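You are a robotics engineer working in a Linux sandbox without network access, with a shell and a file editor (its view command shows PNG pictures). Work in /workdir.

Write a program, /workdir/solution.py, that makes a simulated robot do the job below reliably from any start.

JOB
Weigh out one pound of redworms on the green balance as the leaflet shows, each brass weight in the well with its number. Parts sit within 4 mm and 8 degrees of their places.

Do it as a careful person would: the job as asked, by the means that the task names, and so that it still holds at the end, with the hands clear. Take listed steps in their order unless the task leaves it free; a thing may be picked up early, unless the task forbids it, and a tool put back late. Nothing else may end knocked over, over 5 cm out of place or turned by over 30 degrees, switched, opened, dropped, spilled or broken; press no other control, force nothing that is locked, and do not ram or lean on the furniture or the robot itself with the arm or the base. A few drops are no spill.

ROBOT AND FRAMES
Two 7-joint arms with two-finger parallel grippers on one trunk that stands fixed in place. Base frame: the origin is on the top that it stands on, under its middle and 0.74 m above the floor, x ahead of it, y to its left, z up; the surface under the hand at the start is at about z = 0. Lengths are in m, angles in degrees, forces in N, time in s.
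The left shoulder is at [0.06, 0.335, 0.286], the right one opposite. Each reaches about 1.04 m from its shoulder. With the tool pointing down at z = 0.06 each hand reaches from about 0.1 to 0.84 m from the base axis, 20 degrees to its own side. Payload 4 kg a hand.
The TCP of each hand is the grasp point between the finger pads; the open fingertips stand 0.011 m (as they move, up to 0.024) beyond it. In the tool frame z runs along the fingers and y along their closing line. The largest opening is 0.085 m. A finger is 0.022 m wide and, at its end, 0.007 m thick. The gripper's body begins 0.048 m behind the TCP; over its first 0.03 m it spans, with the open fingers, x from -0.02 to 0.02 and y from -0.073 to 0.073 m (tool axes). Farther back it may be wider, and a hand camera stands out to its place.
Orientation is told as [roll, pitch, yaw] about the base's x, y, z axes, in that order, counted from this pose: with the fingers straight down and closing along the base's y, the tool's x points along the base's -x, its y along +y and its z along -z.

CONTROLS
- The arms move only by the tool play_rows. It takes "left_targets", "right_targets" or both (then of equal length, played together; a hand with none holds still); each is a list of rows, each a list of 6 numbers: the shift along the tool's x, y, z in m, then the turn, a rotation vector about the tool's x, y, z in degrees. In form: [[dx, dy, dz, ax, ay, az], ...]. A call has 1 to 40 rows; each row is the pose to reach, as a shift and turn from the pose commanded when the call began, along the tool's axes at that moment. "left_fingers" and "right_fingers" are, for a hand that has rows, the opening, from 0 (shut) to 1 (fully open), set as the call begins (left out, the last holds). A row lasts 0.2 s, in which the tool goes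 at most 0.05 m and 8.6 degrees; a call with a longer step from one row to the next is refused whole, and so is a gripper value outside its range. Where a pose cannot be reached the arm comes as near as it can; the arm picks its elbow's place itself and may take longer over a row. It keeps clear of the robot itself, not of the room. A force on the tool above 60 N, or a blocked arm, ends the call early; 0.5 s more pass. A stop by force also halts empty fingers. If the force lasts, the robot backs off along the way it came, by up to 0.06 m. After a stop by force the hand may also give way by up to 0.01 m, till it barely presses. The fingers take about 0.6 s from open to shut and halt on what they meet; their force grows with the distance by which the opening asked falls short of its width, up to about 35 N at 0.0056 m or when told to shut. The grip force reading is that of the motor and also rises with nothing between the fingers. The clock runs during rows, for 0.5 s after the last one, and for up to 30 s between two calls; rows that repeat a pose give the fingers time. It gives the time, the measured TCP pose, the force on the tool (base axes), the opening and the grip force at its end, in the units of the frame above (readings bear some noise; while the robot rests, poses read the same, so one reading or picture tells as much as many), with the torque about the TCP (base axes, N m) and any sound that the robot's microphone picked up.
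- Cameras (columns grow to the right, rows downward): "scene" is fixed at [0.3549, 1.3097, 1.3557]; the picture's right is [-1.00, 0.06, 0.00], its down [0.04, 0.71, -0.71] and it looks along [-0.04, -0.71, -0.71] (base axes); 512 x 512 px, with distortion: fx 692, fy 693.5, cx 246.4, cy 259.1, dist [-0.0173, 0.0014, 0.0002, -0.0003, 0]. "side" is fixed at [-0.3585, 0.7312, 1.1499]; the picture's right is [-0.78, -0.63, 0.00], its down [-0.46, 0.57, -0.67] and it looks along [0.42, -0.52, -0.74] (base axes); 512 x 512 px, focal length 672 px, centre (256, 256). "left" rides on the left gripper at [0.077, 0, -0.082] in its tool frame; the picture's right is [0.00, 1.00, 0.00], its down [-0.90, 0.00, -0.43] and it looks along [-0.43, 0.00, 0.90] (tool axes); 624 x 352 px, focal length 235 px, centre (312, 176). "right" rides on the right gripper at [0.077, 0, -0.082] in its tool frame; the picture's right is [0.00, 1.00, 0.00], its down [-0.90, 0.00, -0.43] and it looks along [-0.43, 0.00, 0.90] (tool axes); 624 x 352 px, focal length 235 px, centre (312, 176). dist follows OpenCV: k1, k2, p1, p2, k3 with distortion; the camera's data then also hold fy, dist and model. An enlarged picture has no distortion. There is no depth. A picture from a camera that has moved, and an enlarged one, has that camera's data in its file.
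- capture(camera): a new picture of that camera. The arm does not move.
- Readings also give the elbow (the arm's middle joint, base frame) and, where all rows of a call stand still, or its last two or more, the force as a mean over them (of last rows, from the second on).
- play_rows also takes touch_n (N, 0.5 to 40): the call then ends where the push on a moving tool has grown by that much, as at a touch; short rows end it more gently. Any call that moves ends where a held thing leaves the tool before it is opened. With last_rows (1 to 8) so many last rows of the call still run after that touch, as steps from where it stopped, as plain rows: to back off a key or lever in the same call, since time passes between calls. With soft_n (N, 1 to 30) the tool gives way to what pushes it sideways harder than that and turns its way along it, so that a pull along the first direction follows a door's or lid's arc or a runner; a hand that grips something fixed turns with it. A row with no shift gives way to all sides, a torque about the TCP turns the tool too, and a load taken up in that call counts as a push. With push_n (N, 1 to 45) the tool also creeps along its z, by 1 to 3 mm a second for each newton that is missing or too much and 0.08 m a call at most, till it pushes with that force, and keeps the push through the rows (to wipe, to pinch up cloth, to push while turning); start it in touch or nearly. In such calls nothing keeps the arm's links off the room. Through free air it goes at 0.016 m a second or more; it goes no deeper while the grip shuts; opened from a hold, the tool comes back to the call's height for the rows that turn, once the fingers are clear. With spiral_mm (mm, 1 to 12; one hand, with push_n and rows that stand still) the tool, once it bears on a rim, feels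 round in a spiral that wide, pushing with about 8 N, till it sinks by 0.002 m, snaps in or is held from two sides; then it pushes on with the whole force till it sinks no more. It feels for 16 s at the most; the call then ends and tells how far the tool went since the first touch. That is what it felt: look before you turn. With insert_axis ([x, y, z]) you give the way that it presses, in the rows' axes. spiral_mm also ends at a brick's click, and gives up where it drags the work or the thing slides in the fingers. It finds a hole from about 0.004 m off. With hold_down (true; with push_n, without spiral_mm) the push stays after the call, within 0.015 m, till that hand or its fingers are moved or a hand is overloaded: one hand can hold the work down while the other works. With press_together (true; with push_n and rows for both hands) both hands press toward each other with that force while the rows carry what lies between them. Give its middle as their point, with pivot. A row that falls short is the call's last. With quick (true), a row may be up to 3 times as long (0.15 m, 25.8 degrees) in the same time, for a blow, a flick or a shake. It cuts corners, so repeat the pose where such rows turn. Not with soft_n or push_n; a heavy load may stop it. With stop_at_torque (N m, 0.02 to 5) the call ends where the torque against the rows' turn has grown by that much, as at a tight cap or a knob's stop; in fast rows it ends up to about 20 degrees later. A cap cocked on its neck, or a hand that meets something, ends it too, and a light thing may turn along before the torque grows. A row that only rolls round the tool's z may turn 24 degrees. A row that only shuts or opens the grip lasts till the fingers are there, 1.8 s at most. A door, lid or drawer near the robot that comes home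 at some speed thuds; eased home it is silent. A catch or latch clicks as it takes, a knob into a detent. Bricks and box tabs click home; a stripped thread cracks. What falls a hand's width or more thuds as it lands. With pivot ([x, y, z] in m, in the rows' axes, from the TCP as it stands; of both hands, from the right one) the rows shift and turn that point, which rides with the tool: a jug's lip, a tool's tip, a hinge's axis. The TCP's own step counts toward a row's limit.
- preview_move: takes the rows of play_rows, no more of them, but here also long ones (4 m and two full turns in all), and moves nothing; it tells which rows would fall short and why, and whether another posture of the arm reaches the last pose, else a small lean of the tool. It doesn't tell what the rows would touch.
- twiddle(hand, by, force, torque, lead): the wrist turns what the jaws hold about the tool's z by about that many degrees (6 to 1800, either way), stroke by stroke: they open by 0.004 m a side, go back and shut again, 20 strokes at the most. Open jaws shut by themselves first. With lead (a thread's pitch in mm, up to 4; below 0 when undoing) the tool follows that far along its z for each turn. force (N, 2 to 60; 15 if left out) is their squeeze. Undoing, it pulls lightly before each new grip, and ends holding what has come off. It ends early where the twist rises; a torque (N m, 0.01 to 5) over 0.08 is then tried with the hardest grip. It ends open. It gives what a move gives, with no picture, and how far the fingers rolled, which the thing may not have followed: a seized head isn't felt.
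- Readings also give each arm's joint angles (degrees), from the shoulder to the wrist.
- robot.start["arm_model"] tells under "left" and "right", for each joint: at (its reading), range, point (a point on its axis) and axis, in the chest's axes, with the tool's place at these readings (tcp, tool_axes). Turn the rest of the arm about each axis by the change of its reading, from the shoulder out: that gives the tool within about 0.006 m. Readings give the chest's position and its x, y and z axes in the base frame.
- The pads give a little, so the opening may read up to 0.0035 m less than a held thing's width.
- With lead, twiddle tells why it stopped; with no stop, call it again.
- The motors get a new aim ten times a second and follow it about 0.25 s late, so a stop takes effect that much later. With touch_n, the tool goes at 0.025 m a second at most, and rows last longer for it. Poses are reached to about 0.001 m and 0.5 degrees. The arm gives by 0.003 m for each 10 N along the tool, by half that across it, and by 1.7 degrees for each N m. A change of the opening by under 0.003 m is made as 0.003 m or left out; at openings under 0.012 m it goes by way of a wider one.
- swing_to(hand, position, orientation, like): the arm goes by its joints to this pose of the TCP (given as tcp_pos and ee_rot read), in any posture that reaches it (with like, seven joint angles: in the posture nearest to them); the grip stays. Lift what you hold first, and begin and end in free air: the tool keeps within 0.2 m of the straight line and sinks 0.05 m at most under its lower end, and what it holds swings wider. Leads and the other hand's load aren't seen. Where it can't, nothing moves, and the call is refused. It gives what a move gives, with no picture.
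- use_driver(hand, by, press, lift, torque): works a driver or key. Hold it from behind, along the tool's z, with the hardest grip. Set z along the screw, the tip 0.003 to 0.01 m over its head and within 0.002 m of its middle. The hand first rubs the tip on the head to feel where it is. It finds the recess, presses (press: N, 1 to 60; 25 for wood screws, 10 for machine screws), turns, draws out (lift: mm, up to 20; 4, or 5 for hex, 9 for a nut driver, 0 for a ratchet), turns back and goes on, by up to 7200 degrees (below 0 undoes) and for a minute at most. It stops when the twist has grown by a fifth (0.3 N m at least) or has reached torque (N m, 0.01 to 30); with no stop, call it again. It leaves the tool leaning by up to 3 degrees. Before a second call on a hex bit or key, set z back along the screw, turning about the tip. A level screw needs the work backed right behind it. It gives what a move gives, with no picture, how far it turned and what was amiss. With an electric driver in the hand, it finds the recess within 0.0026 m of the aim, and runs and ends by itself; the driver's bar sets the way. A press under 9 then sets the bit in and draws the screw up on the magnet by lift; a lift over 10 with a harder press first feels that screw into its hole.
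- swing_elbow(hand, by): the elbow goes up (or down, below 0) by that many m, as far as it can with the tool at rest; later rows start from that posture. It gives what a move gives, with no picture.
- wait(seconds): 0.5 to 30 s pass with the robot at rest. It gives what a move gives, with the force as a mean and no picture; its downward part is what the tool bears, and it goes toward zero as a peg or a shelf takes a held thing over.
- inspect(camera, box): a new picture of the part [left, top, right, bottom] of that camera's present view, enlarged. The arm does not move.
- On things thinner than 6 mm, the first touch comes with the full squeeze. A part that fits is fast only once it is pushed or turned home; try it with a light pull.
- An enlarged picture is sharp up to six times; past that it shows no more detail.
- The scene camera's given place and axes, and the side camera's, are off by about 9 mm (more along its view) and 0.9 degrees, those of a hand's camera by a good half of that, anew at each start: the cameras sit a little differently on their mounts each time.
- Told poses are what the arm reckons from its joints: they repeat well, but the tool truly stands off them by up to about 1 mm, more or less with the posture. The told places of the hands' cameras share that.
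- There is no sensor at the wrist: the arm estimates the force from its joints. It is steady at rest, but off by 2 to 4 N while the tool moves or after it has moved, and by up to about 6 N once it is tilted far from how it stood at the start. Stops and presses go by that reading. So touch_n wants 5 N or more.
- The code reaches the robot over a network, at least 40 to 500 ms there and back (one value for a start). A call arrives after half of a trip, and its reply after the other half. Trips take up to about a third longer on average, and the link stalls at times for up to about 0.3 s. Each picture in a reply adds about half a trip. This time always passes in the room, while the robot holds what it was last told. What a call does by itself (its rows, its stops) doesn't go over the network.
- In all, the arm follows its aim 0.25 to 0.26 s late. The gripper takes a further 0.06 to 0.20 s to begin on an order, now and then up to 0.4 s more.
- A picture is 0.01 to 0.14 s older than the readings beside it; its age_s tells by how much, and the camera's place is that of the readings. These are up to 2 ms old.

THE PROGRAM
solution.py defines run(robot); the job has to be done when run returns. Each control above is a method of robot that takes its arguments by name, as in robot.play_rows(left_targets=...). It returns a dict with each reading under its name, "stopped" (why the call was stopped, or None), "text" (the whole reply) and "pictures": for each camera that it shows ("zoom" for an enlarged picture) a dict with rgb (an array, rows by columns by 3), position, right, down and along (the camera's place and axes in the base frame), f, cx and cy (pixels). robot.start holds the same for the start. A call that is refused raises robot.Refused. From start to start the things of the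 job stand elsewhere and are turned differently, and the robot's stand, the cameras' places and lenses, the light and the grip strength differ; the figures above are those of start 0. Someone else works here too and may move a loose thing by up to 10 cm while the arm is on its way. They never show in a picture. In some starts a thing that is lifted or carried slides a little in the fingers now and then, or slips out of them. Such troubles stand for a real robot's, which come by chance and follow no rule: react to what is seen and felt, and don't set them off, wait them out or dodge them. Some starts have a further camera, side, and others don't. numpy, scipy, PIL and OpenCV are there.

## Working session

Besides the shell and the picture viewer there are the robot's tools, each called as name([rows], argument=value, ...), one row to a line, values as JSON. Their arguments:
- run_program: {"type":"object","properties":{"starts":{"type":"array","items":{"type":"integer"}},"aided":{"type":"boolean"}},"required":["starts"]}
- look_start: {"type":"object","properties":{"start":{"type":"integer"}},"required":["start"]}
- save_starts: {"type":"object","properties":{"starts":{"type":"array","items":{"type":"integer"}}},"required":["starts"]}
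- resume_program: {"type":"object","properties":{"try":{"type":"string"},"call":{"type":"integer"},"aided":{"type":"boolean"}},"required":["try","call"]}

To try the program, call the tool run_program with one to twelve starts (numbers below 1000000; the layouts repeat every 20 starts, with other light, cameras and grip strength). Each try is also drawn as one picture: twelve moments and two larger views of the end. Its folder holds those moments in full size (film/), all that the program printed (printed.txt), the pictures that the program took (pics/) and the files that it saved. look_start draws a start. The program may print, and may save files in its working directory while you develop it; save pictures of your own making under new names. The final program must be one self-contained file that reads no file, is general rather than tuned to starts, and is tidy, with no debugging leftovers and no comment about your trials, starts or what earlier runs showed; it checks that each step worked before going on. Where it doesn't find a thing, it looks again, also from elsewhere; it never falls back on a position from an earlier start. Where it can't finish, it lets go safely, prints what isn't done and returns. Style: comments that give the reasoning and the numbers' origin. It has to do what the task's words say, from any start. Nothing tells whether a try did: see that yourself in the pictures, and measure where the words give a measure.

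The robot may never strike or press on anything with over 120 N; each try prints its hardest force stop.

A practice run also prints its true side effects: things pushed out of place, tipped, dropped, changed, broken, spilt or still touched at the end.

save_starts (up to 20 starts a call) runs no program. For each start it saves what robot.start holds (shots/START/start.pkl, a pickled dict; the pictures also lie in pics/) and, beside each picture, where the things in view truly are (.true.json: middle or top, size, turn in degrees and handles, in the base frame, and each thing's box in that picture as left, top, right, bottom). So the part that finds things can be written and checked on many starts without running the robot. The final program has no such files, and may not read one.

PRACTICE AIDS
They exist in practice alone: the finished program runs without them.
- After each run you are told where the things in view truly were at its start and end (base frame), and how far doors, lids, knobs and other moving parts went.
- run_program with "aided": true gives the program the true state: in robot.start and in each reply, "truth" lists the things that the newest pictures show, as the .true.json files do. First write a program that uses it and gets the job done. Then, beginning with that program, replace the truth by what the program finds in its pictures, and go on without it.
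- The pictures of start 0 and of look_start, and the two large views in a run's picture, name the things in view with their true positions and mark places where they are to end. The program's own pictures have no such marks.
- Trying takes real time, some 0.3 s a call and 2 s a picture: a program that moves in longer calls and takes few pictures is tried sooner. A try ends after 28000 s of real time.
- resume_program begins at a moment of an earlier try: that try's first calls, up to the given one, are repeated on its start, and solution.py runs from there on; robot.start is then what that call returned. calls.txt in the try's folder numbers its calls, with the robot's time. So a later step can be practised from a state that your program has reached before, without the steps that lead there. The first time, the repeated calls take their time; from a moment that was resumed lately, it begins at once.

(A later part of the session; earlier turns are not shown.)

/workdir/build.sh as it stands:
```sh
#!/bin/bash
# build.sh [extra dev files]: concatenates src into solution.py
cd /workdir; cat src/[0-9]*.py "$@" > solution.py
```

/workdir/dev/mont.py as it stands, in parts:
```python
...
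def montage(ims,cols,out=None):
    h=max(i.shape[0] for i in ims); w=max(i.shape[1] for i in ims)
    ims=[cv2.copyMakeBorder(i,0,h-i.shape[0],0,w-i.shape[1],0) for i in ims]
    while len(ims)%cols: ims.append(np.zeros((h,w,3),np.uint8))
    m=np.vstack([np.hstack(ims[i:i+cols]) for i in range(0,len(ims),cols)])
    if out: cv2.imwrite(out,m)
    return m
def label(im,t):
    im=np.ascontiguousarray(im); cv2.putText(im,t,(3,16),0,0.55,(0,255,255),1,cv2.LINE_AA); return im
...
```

```bash
cd /workdir && cat dev/collect.py; cat dev/fake.py
```

```text
import pickle, time
def survey_poses(s):
    T=lambda p,yaw,pitch=0: rigid(p)@spin(Z,yaw)@spin(Y,pitch)@FINGERS_DOWN
    return [T((0.37,0.30*s,0.31),-15*s), T((0.35,0.0,0.32),90*s,10), T((0.36,0.12*s,0.32),140*s), T((0.33,0.35*s,0.32),180*s)]+([T((0.33,0.55,0.32),150,10)] if s>0 else [])
def truth_things(tr):
    o=[]
    for t in tr:
        n=t['name']; sh={'eight':EIGHT,'four ':FOUR,'two o':TWO,'redwo':CUP,'black':PLATE,'white':HOLDER,'green':Balance(),'leafl':LEAFLET,'weigh':BOARD,'porti':BOARD}.get(n[:5])
        if sh is None: continue
        c=np.array(t['centre']); yaw=t['yaw']+(90 if sh in(LEAFLET,BOARD) else 0)
        o.append((n,Thing(sh,rigid(c-[0,0,t['size'][2]/2])@spin(Z,yaw)),t))
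    return o
def run(robot):
    chains={h:Chain(robot.start,h) for h in HANDS}; room=Room([c.shoulder for c in chains.values()])
    A={h:Arm(robot,h,chains[h],room) for h in HANDS}; A['left'].other=A['right']; A['right'].other=A['left']
    log=[]; known={}
    def note(r):
        for n,th,t in truth_things(r.get('truth') or []):
            known[(n,round(t['centre'][0],2),round(t['centre'][1],2))]=(th,t)
    note(robot.start)
    def shot(a,name,thing=None,t=None):
        if thing is None: r=robot.capture(camera=a.name); p=r['pictures'][a.name]
        else:
            c=carry(inv(a.pose@MOUNT),thing.shell); uv=c[:,:2]/c[:,2:]*235+[312,176]; m=0.014*235/c[:,2].mean()
            b=np.clip(np.r_[uv.min(0)-m,uv.max(0)+m],0,[624,352,624,352]).astype(int).tolist()
            r=robot.inspect(camera=a.name,box=b); p=r['pictures']['zoom']
        note(r); log.append(dict(name=name,hand=a.name,pic=p,T=a.pose,width=a.width,q=a.q,t=t,truth=r.get('truth')))
    def goto(a,T):
        q,_=a.chain.solve(T[None]); g=a.gap(q); q=q[g>0.01] if len(q) else q
        if not len(q): print('cannot',a.name,T[:3,3],g); return False
        a.go(q[a.effort(q).argmin()],T); return True
    rest={'left':rigid((0.27,0.53,0.33))@spin(Z,150)@FINGERS_DOWN,'right':rigid((0.34,-0.34,0.33))@spin(Z,-170)@FINGERS_DOWN}
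    try:
        goto(A['right'],rest['right'])
        for h,s in(('left',1),('right',-1)):
            for i,T in enumerate(survey_poses(s)):
                if goto(A[h],T): shot(A[h],f'survey{i}')
            goto(A[h],rest[h])
        room.things=[v[0] for v in known.values()]
        room.set_bounds([t for t in room.things if t.shape is LEAFLET][0])
        for h in HANDS:
            a=A[h]
            for k,(th,t) in list(known.items()):
                sh=th.shape
                if sh in(LEAFLET,BOARD): continue
                if not isinstance(sh,Balance) and (h=='left')!=(sh in WEIGHTS or sh is PLATE): continue
                cams=[]
                for i,sl in enumerate((35,35) if sh.round else (35,35,15) ):
                    t0=time.time()
                    V=viewpoints(a,th,(0.2,0.25,0.3) if sh.round else (0.34,0.38) if isinstance(sh,Balance) else (0.27,0.32),sl,cams,((0,-0.1),) if sh.round else ((0,-0.2),))
                    t1=time.time()
                    if not V: print('no view',k); continue
                    try: a.go(V[0])
                    except Setback as e: print('setback',k,e); continue
                    if time.time()-t0>12: print('slow',k,round(t1-t0,1),round(time.time()-t1,1))
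                    cams.append(a.pose@MOUNT); shot(a,k[0],th,t)
            goto(a,rest[h])
    finally:
        pickle.dump(dict(log=log,known=[v[1] for v in known.values()]),open('log.pkl','wb'))
# offline stand-in for the robot (kinematics only), to time the planners
import sys,pickle,json,glob,time,numpy as np
ns={}; exec(open('solution.py').read(),ns); globals().update(ns)
def truth(s):
    seen={}
    for f in glob.glob(f'shots/{s}/pics/*.true.json'):
        for t in json.load(open(f))['things']: seen[(t['name'],tuple(t['centre']))]=t
    T=list(seen.values())
    if not any(t['name']=='leaflet' for t in T):
        T.append(dict(name='leaflet',centre=[{4:.63,5:.68,6:.68}[s],{4:.17,5:.22,6:.02}[s],.133],size=[.42,.193,.265],yaw=-90,tilt=0))
    return T
class Fake:
    class Refused(Exception): pass
    def __init__(s,n):
        s.start=pickle.load(open(f'shots/{n}/start.pkl','rb')); s.start['truth']=truth(n); s.r=dict(s.start); s.n=0
    def swing_to(s,hand,position,orientation,like):
        s.n+=1; s.r=dict(s.r); s.r[hand+'_tcp_pos']=position; s.r[hand+'_ee_rot']=orientation; s.r[hand+'_joint angles']=like; return s.r
    def capture(s,camera): return dict(pictures={camera:None})
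    def inspect(s,camera,box): return dict(pictures={'zoom':None})
if __name__=='__main__':
    import os
    for n in map(int,sys.argv[1:]):
        f=Fake(n); t=time.time(); os.chdir('/tmp')
        try: run(f)
        except Setback as e: print('SETBACK',e)
        os.chdir('/workdir'); print('start',n,'swings',f.n,'time',round(time.time()-t,1))
```

run_program(starts=[0,14], aided=true)

```text
start 0: the program ran to its end; ended at 318 s after 95 calls; force stops 0; side effects: none; picture: runs/005_start0/film.png
truly, at the start (base frame, m): green counter balance middle [0.428, 0.026, 0.069], turned 45.0 degrees; black weight plate middle [0.364, 0.264, 0.04], turned -9.0 degrees; white cup holder middle [0.502, -0.343, 0.04], turned 80.0 degrees; eight ounce weight middle [0.231, 0.18, 0.027], turned 101.0 degrees; four ounce weight middle [0.213, 0.46, 0.027], turned -106.0 degrees; two ounce weight middle [0.257, 0.461, 0.024], turned -9.0 degrees; two ounce weight middle [0.467, 0.3, 0.024], turned 13.0 degrees; redworm portion middle [0.373, -0.181, 0.041], turned 84.0 degrees; redworm portion middle [0.171, -0.25, 0.037], turned 2.0 degrees; redworm portion middle [0.272, -0.202, 0.041], turned 170.0 degrees; redworm portion middle [0.253, -0.414, 0.041], turned 101.0 degrees; right pan carrier middle [0.488, 0.086, 0.072], turned to 0.0 degrees (shut -5.0, open 5.0); balance beam middle [0.428, 0.026, 0.046], turned to -0.0 degrees (shut -2.0, open 2.0); left pan carrier middle [0.368, -0.034, 0.072], turned to 0.0 degrees (shut -5.0, open 5.0); leaflet middle [0.68, 0.02, 0.133], turned -90.0 degrees; weights board middle [0.365, 0.349, 0.012], turned -85.0 degrees
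truly, at the end (base frame, m): green counter balance middle [0.428, 0.026, 0.069], turned 45.0 degrees; black weight plate middle [0.364, 0.264, 0.04], turned -9.0 degrees; white cup holder middle [0.502, -0.343, 0.04], turned 80.0 degrees; eight ounce weight middle [0.231, 0.18, 0.027], turned 101.0 degrees; four ounce weight middle [0.213, 0.46, 0.027], turned -106.0 degrees; two ounce weight middle [0.257, 0.461, 0.024], turned -9.0 degrees; two ounce weight middle [0.467, 0.3, 0.024], turned 13.0 degrees; redworm portion middle [0.373, -0.181, 0.041], turned 84.0 degrees; redworm portion middle [0.171, -0.25, 0.037], turned 2.0 degrees; redworm portion middle [0.272, -0.202, 0.041], turned 170.0 degrees; redworm portion middle [0.253, -0.414, 0.041], turned 101.0 degrees; portions board middle [0.358, -0.302, 0.012], turned -97.0 degrees; weights board middle [0.365, 0.349, 0.012], turned -85.0 degrees; left pan carrier middle [0.368, -0.034, 0.072], turned to 0.0 degrees (shut -5.0, open 5.0)
truly, parts that move: right pan carrier turns from -5 (shut) to 5 (open) degrees: 0 at the start, 0 to 0 on the way, 0 at the end; balance beam turns from -2 (shut) to 2 (open) degrees: -0 at the start, -0 to -0 on the way, -0 at the end; left pan carrier turns from -5 (shut) to 5 (open) degrees: 0 at the start, 0 to 0 on the way, 0 at the end
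slow ('green counter balance', 0.43, 0.03) 4.6 11.9
slow ('green counter balance', 0.43, 0.03) 3.2 10.4
slow ('white cup holder', 0.5, -0.34) 3.9 12.4
slow ('white cup holder', 0.5, -0.34) 2.9 13.1
slow ('redworm portion', 0.37, -0.18) 7.0 8.9
slow ('redworm portion', 0.37, -0.18) 3.7 10.0
slow ('redworm portion', 0.17, -0.25) 5.9 7.1
slow ('redworm portion', 0.17, -0.25) 2.8 10.3
slow ('redworm portion', 0.27, -0.2) 6.4 6.1
slow ('redworm portion', 0.25, -0.41) 4.2 9.2

start 14: the program ran to its end; ended at 333 s after 98 calls; force stops 0; side effects: none; picture: runs/005_start14/film.png
truly, at the start (base frame, m): green counter balance middle [0.344, 0.01, 0.069], turned -167.0 degrees; black weight plate middle [0.362, 0.494, 0.04], turned -170.0 degrees; white cup holder middle [0.465, -0.313, 0.041], turned -32.0 degrees; eight ounce weight middle [0.175, 0.396, 0.031], turned 48.0 degrees; four ounce weight middle [0.262, 0.373, 0.027], turned 88.0 degrees; two ounce weight middle [0.131, 0.328, 0.01], turned -43.0 degrees; two ounce weight middle [0.465, 0.301, 0.024], turned -89.0 degrees; redworm portion middle [0.41, -0.146, 0.041], turned 123.0 degrees; redworm portion middle [0.115, -0.098, 0.032], turned -85.0 degrees; redworm portion middle [0.193, -0.228, 0.041], turned -95.0 degrees; redworm portion middle [0.228, -0.371, 0.041], turned 129.0 degrees; leaflet middle [0.63, 0.07, 0.133], turned -90.0 degrees; left pan carrier middle [0.427, 0.03, 0.072], turned to 0.0 degrees (shut -5.0, open 5.0); weights board middle [0.34, 0.385, 0.012], turned -90.0 degrees; balance beam middle [0.344, 0.01, 0.046], turned to -0.0 degrees (shut -2.0, open 2.0); portions board middle [0.34, -0.245, 0.012], turned -90.0 degrees
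truly, at the end (base frame, m): green counter balance middle [0.344, 0.01, 0.069], turned -167.0 degrees; black weight plate middle [0.362, 0.494, 0.04], turned -170.0 degrees; white cup holder middle [0.465, -0.313, 0.041], turned -32.0 degrees; eight ounce weight middle [0.175, 0.396, 0.031], turned 48.0 degrees; four ounce weight middle [0.262, 0.373, 0.027], turned 88.0 degrees; two ounce weight middle [0.131, 0.328, 0.01], turned -43.0 degrees; two ounce weight middle [0.465, 0.301, 0.024], turned -89.0 degrees; redworm portion middle [0.41, -0.146, 0.041], turned 123.0 degrees; redworm portion middle [0.115, -0.098, 0.032], turned -85.0 degrees; redworm portion middle [0.193, -0.228, 0.041], turned -95.0 degrees; redworm portion middle [0.228, -0.371, 0.041], turned 129.0 degrees; portions board middle [0.34, -0.245, 0.012], turned -90.0 degrees; weights board middle [0.34, 0.385, 0.012], turned -90.0 degrees; right pan carrier middle [0.261, -0.01, 0.072], turned to 0.0 degrees (shut -5.0, open 5.0)
truly, parts that move: left pan carrier turns from -5 (shut) to 5 (open) degrees: 0 at the start, 0 to 0 on the way, 0 at the end; balance beam turns from -2 (shut) to 2 (open) degrees: -0 at the start, -0 to -0 on the way, -0 at the end; right pan carrier turns from -5 (shut) to 5 (open) degrees: 0 at the start, 0 to 0 on the way, 0 at the end
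slow ('green counter balance', 0.34, 0.01) 4.1 9.5
slow ('white cup holder', 0.47, -0.31) 4.2 8.4
slow ('white cup holder', 0.47, -0.31) 3.6 11.5
slow ('redworm portion', 0.41, -0.15) 5.5 10.8
slow ('redworm portion', 0.41, -0.15) 4.0 8.5
slow ('redworm portion', 0.19, -0.23) 5.5 6.5
slow ('redworm portion', 0.19, -0.23) 2.9 9.5
slow ('redworm portion', 0.23, -0.37) 3.7 10.5
```

```bash
cd /workdir && cat dev/mont.py && ls runs/005_start0 && python3 - <<'E'
import pickle,sys,numpy as np,cv2
sys.path.insert(0,'dev')
from mont import *
for s in (0,14):
    D=pickle.load(open(f'runs/005_start{s}/log.pkl','rb'))
    L=D['log']
    print(len(L),[l['name'][:8] for l in L])
    print(L[0]['pic'].keys())
E
```

```text
import sys,pickle,cv2,numpy as np
def montage(ims,cols,out=None):
    h=max(i.shape[0] for i in ims); w=max(i.shape[1] for i in ims)
    ims=[cv2.copyMakeBorder(i,0,h-i.shape[0],0,w-i.shape[1],0) for i in ims]
    while len(ims)%cols: ims.append(np.zeros((h,w,3),np.uint8))
    m=np.vstack([np.hstack(ims[i:i+cols]) for i in range(0,len(ims),cols)])
    if out: cv2.imwrite(out,m)
    return m
def label(im,t):
    im=np.ascontiguousarray(im); cv2.putText(im,t,(3,16),0,0.55,(0,255,255),1,cv2.LINE_AA); return im
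if __name__=='__main__':
    L=pickle.load(open(sys.argv[1],'rb')); pre=sys.argv[2].split(',')
    montage([label(e['pic']['rgb'][:,:,::-1].copy(),e['name']) for e in L if any(e['name'].startswith(p) for p in pre)],int(sys.argv[3]),'v/m.png')
calls.txt
film
film.png
log.pkl
pics
printed.txt
solution.py
37 ['survey0', 'survey1', 'survey2', 'survey3', 'survey4', 'survey0', 'survey1', 'survey2', 'survey3', 'green co', 'green co', 'green co', 'black we', 'black we', 'black we', 'eight ou', 'eight ou', 'four oun', 'four oun', 'two ounc', 'two ounc', 'two ounc', 'two ounc', 'green co', 'green co', 'green co', 'white cu', 'white cu', 'white cu', 'redworm ', 'redworm ', 'redworm ', 'redworm ', 'redworm ', 'redworm ', 'redworm ', 'redworm ']
dict_keys(['position', 'right', 'down', 'along', 'f', 'cx', 'cy', 'age_s', 'rgb'])
37 ['survey0', 'survey1', 'survey2', 'survey3', 'survey4', 'survey0', 'survey1', 'survey2', 'survey3', 'green co', 'green co', 'green co', 'black we', 'black we', 'black we', 'eight ou', 'eight ou', 'four oun', 'four oun', 'two ounc', 'two ounc', 'two ounc', 'two ounc', 'green co', 'green co', 'green co', 'white cu', 'white cu', 'white cu', 'redworm ', 'redworm ', 'redworm ', 'redworm ', 'redworm ', 'redworm ', 'redworm ', 'redworm ']
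dict_keys(['position', 'right', 'down', 'along', 'f', 'cx', 'cy', 'age_s', 'rgb'])
```

```bash
cd /workdir && cat > dev/m2.py <<'E'
import pickle,sys,numpy as np,cv2
sys.path.insert(0,'dev')
from mont import *
D=pickle.load(open(sys.argv[1],'rb')); L=D['log']
a,b=int(sys.argv[2]),int(sys.argv[3])
montage([label(e['pic']['rgb'][:,:,::-1].copy(),f"{i+a} {e['hand'][0]} {e['name']}") for i,e in enumerate(L[a:b])],3,sys.argv[4] if len(sys.argv)>4 else 'v/m.png')
E
python3 dev/m2.py runs/005_start14/log.pkl 0 9 v/a.png; python3 dev/m2.py runs/005_start14/log.pkl 9 24 v/b.png; python3 dev/m2.py runs/005_start14/log.pkl 24 37 v/c.png
```

```text
(no output)
```

View /workdir/v/a.png

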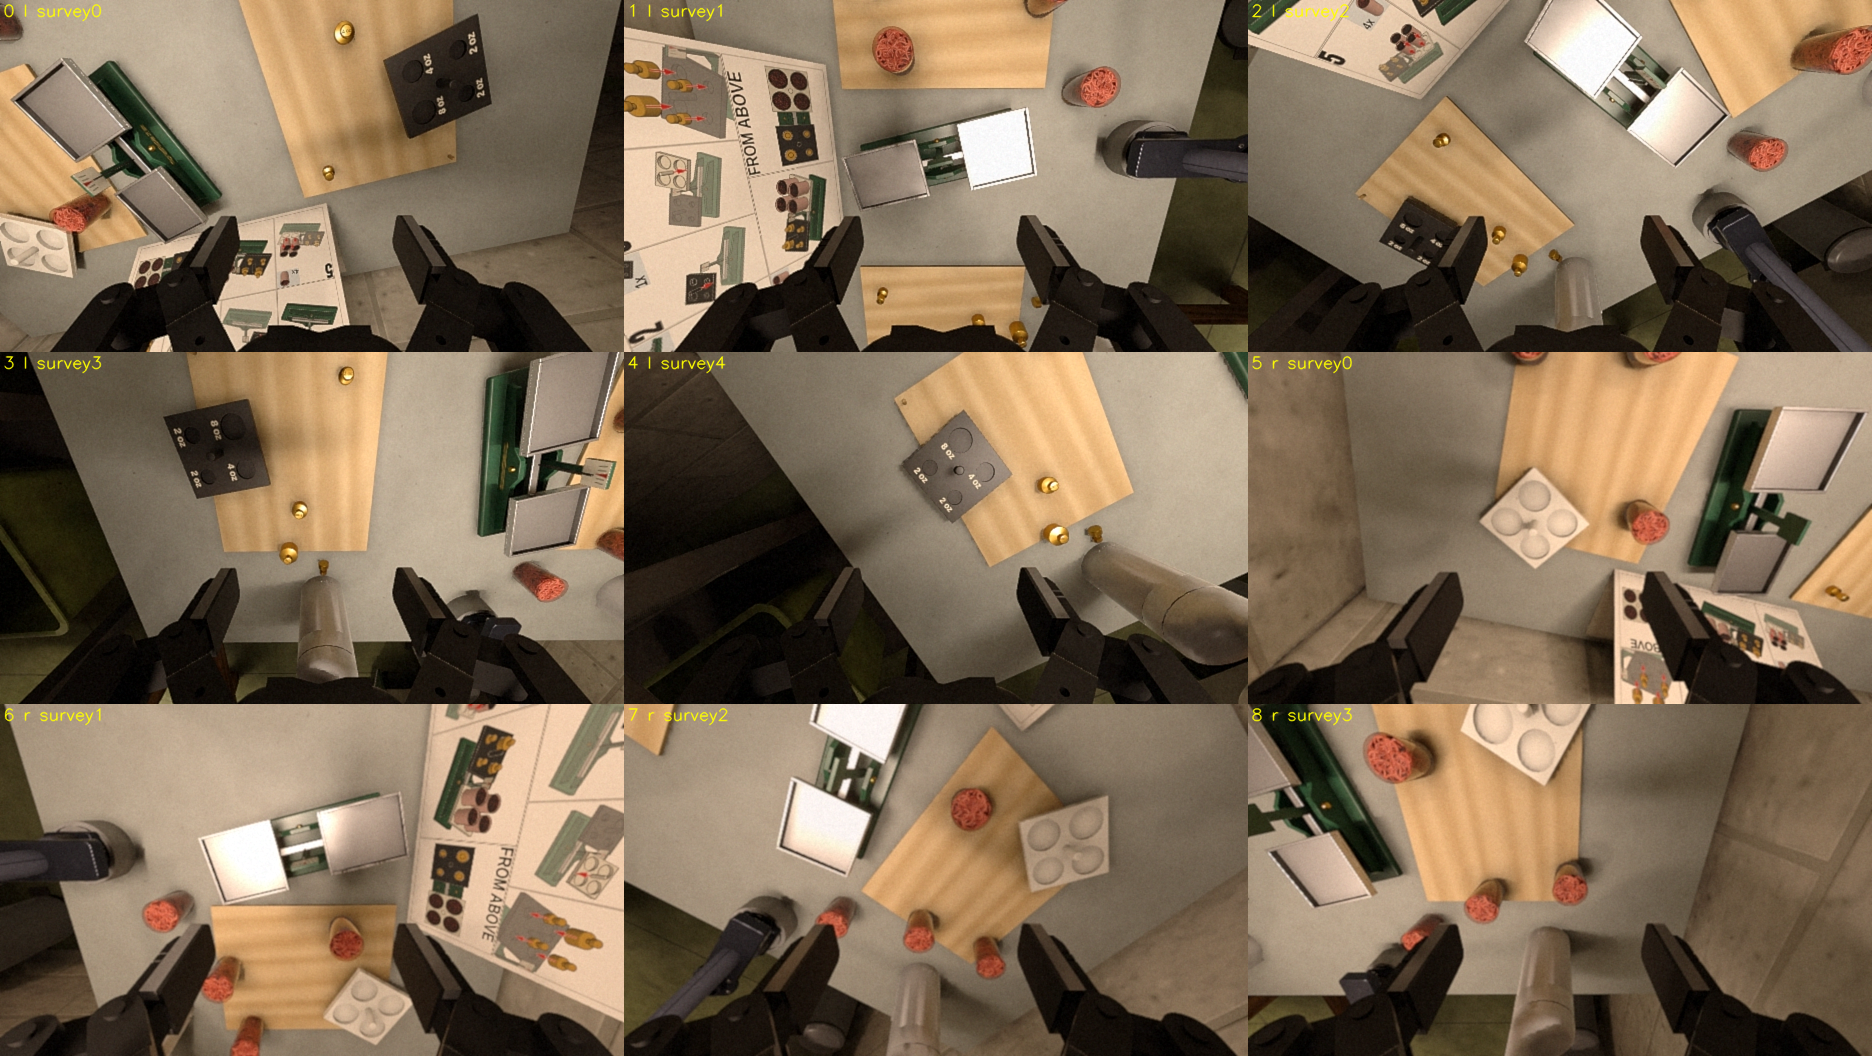

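View /workdir/v/b.png

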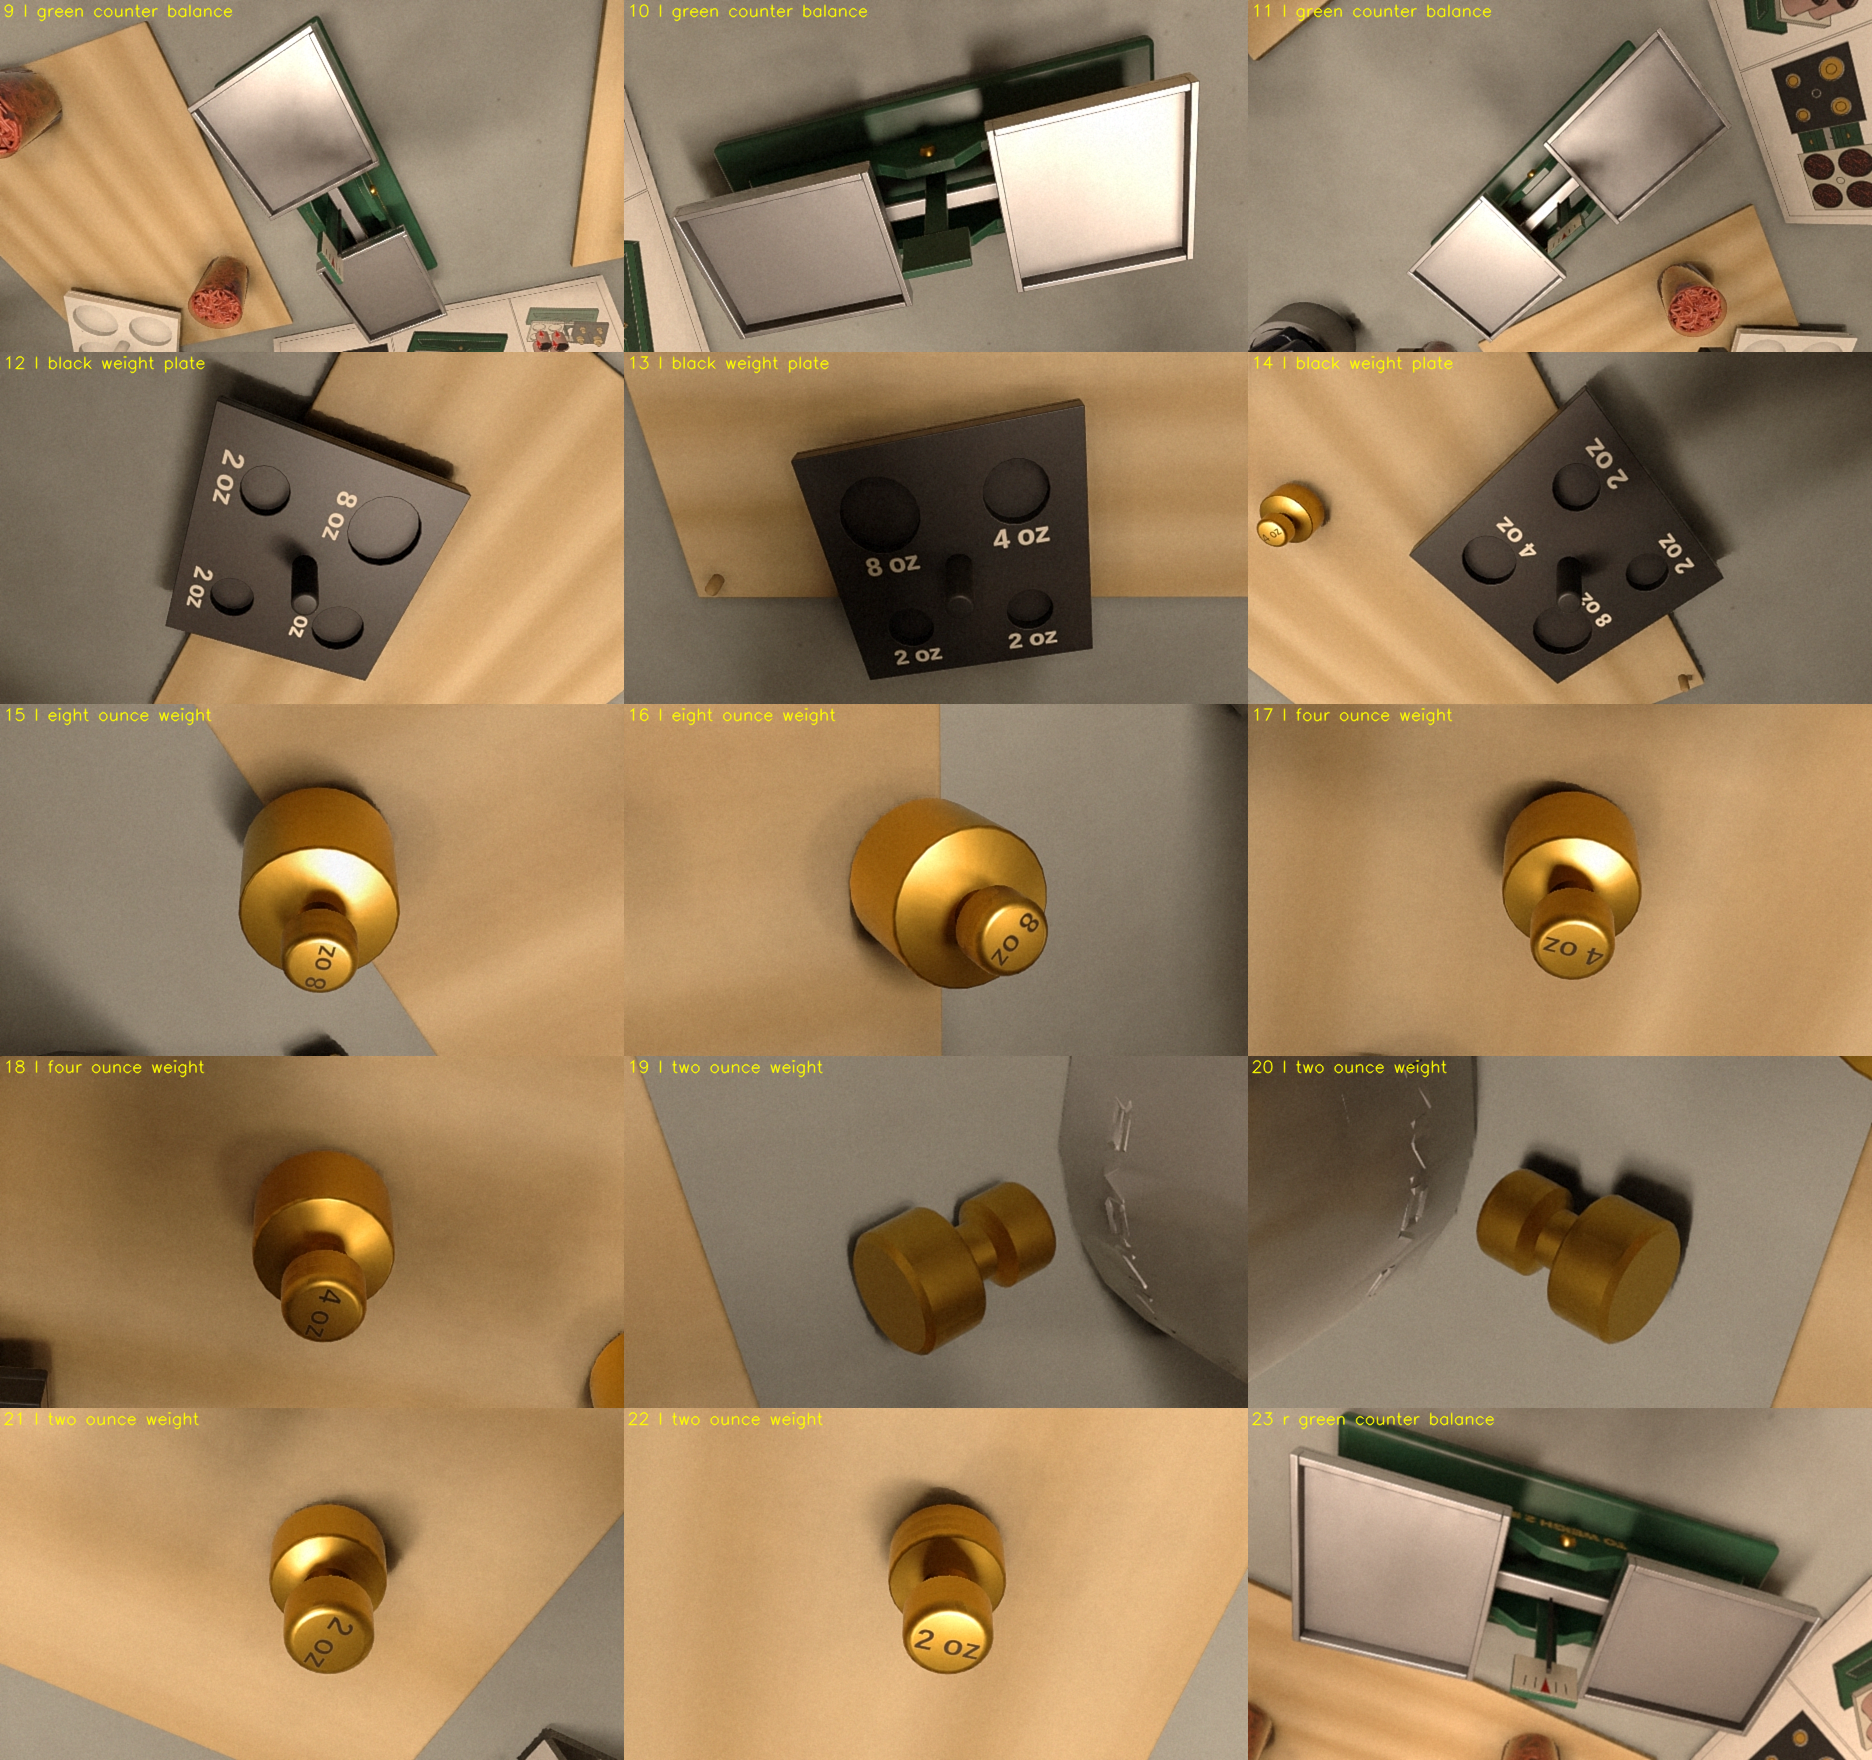

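View /workdir/v/c.png

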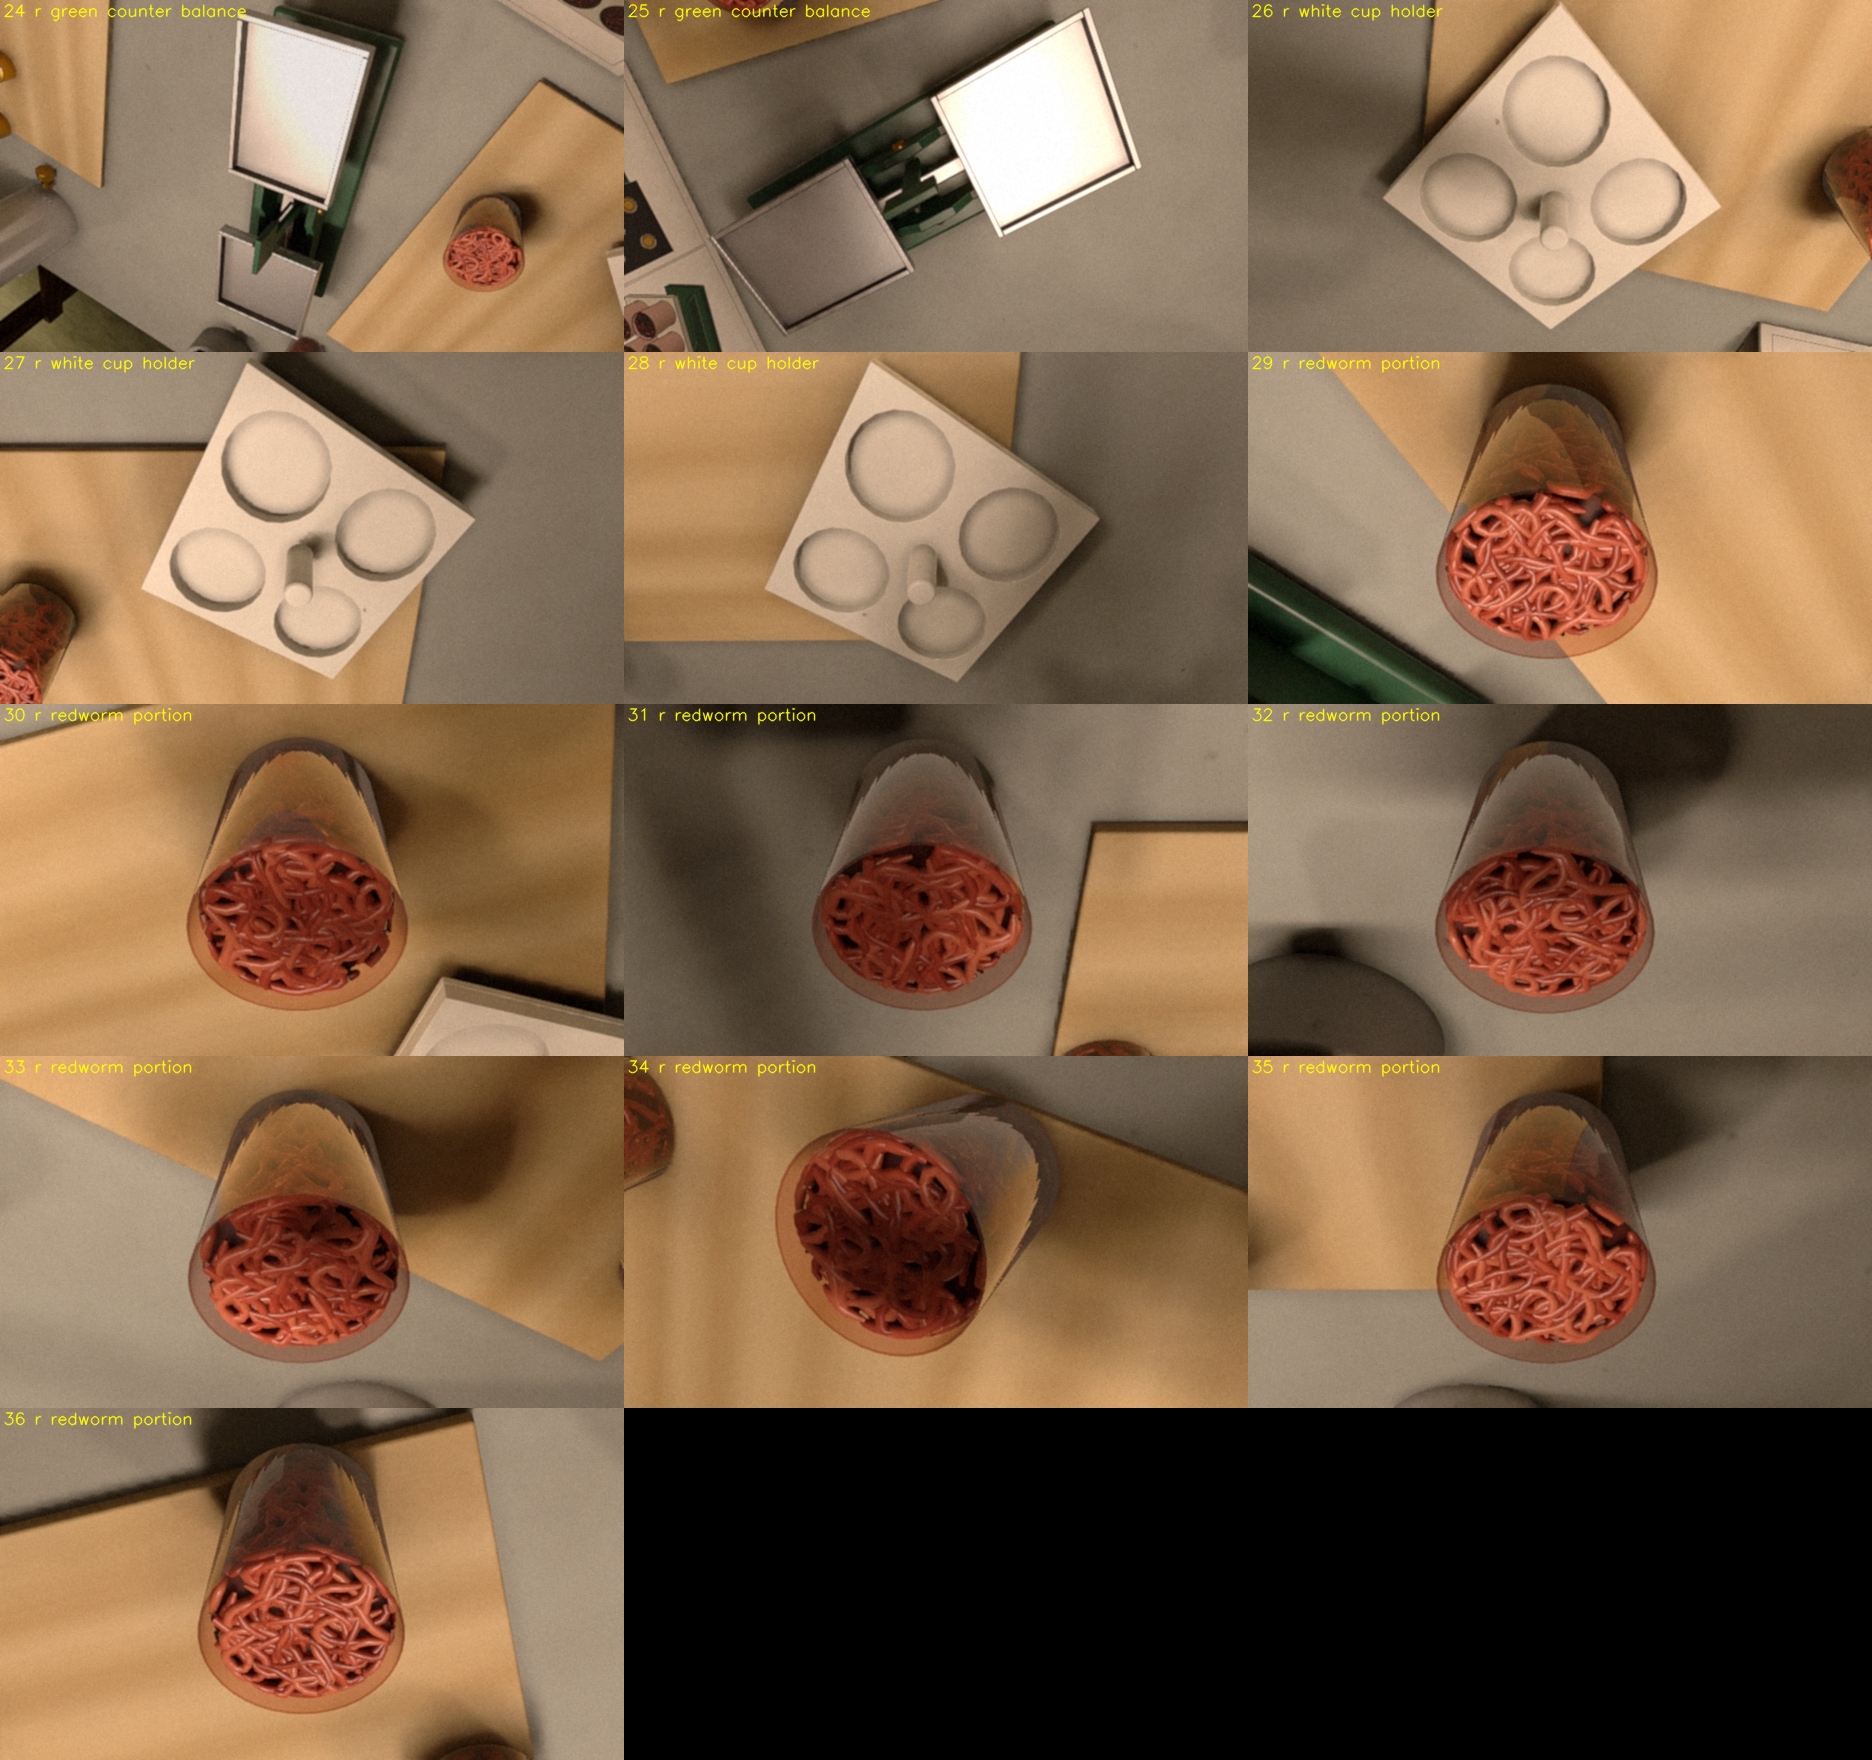

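```bash
cd /workdir && sed -i "/print('slow'/d" dev/collect.py && ./build.sh dev/collect.py
```

```text
(no output)
```

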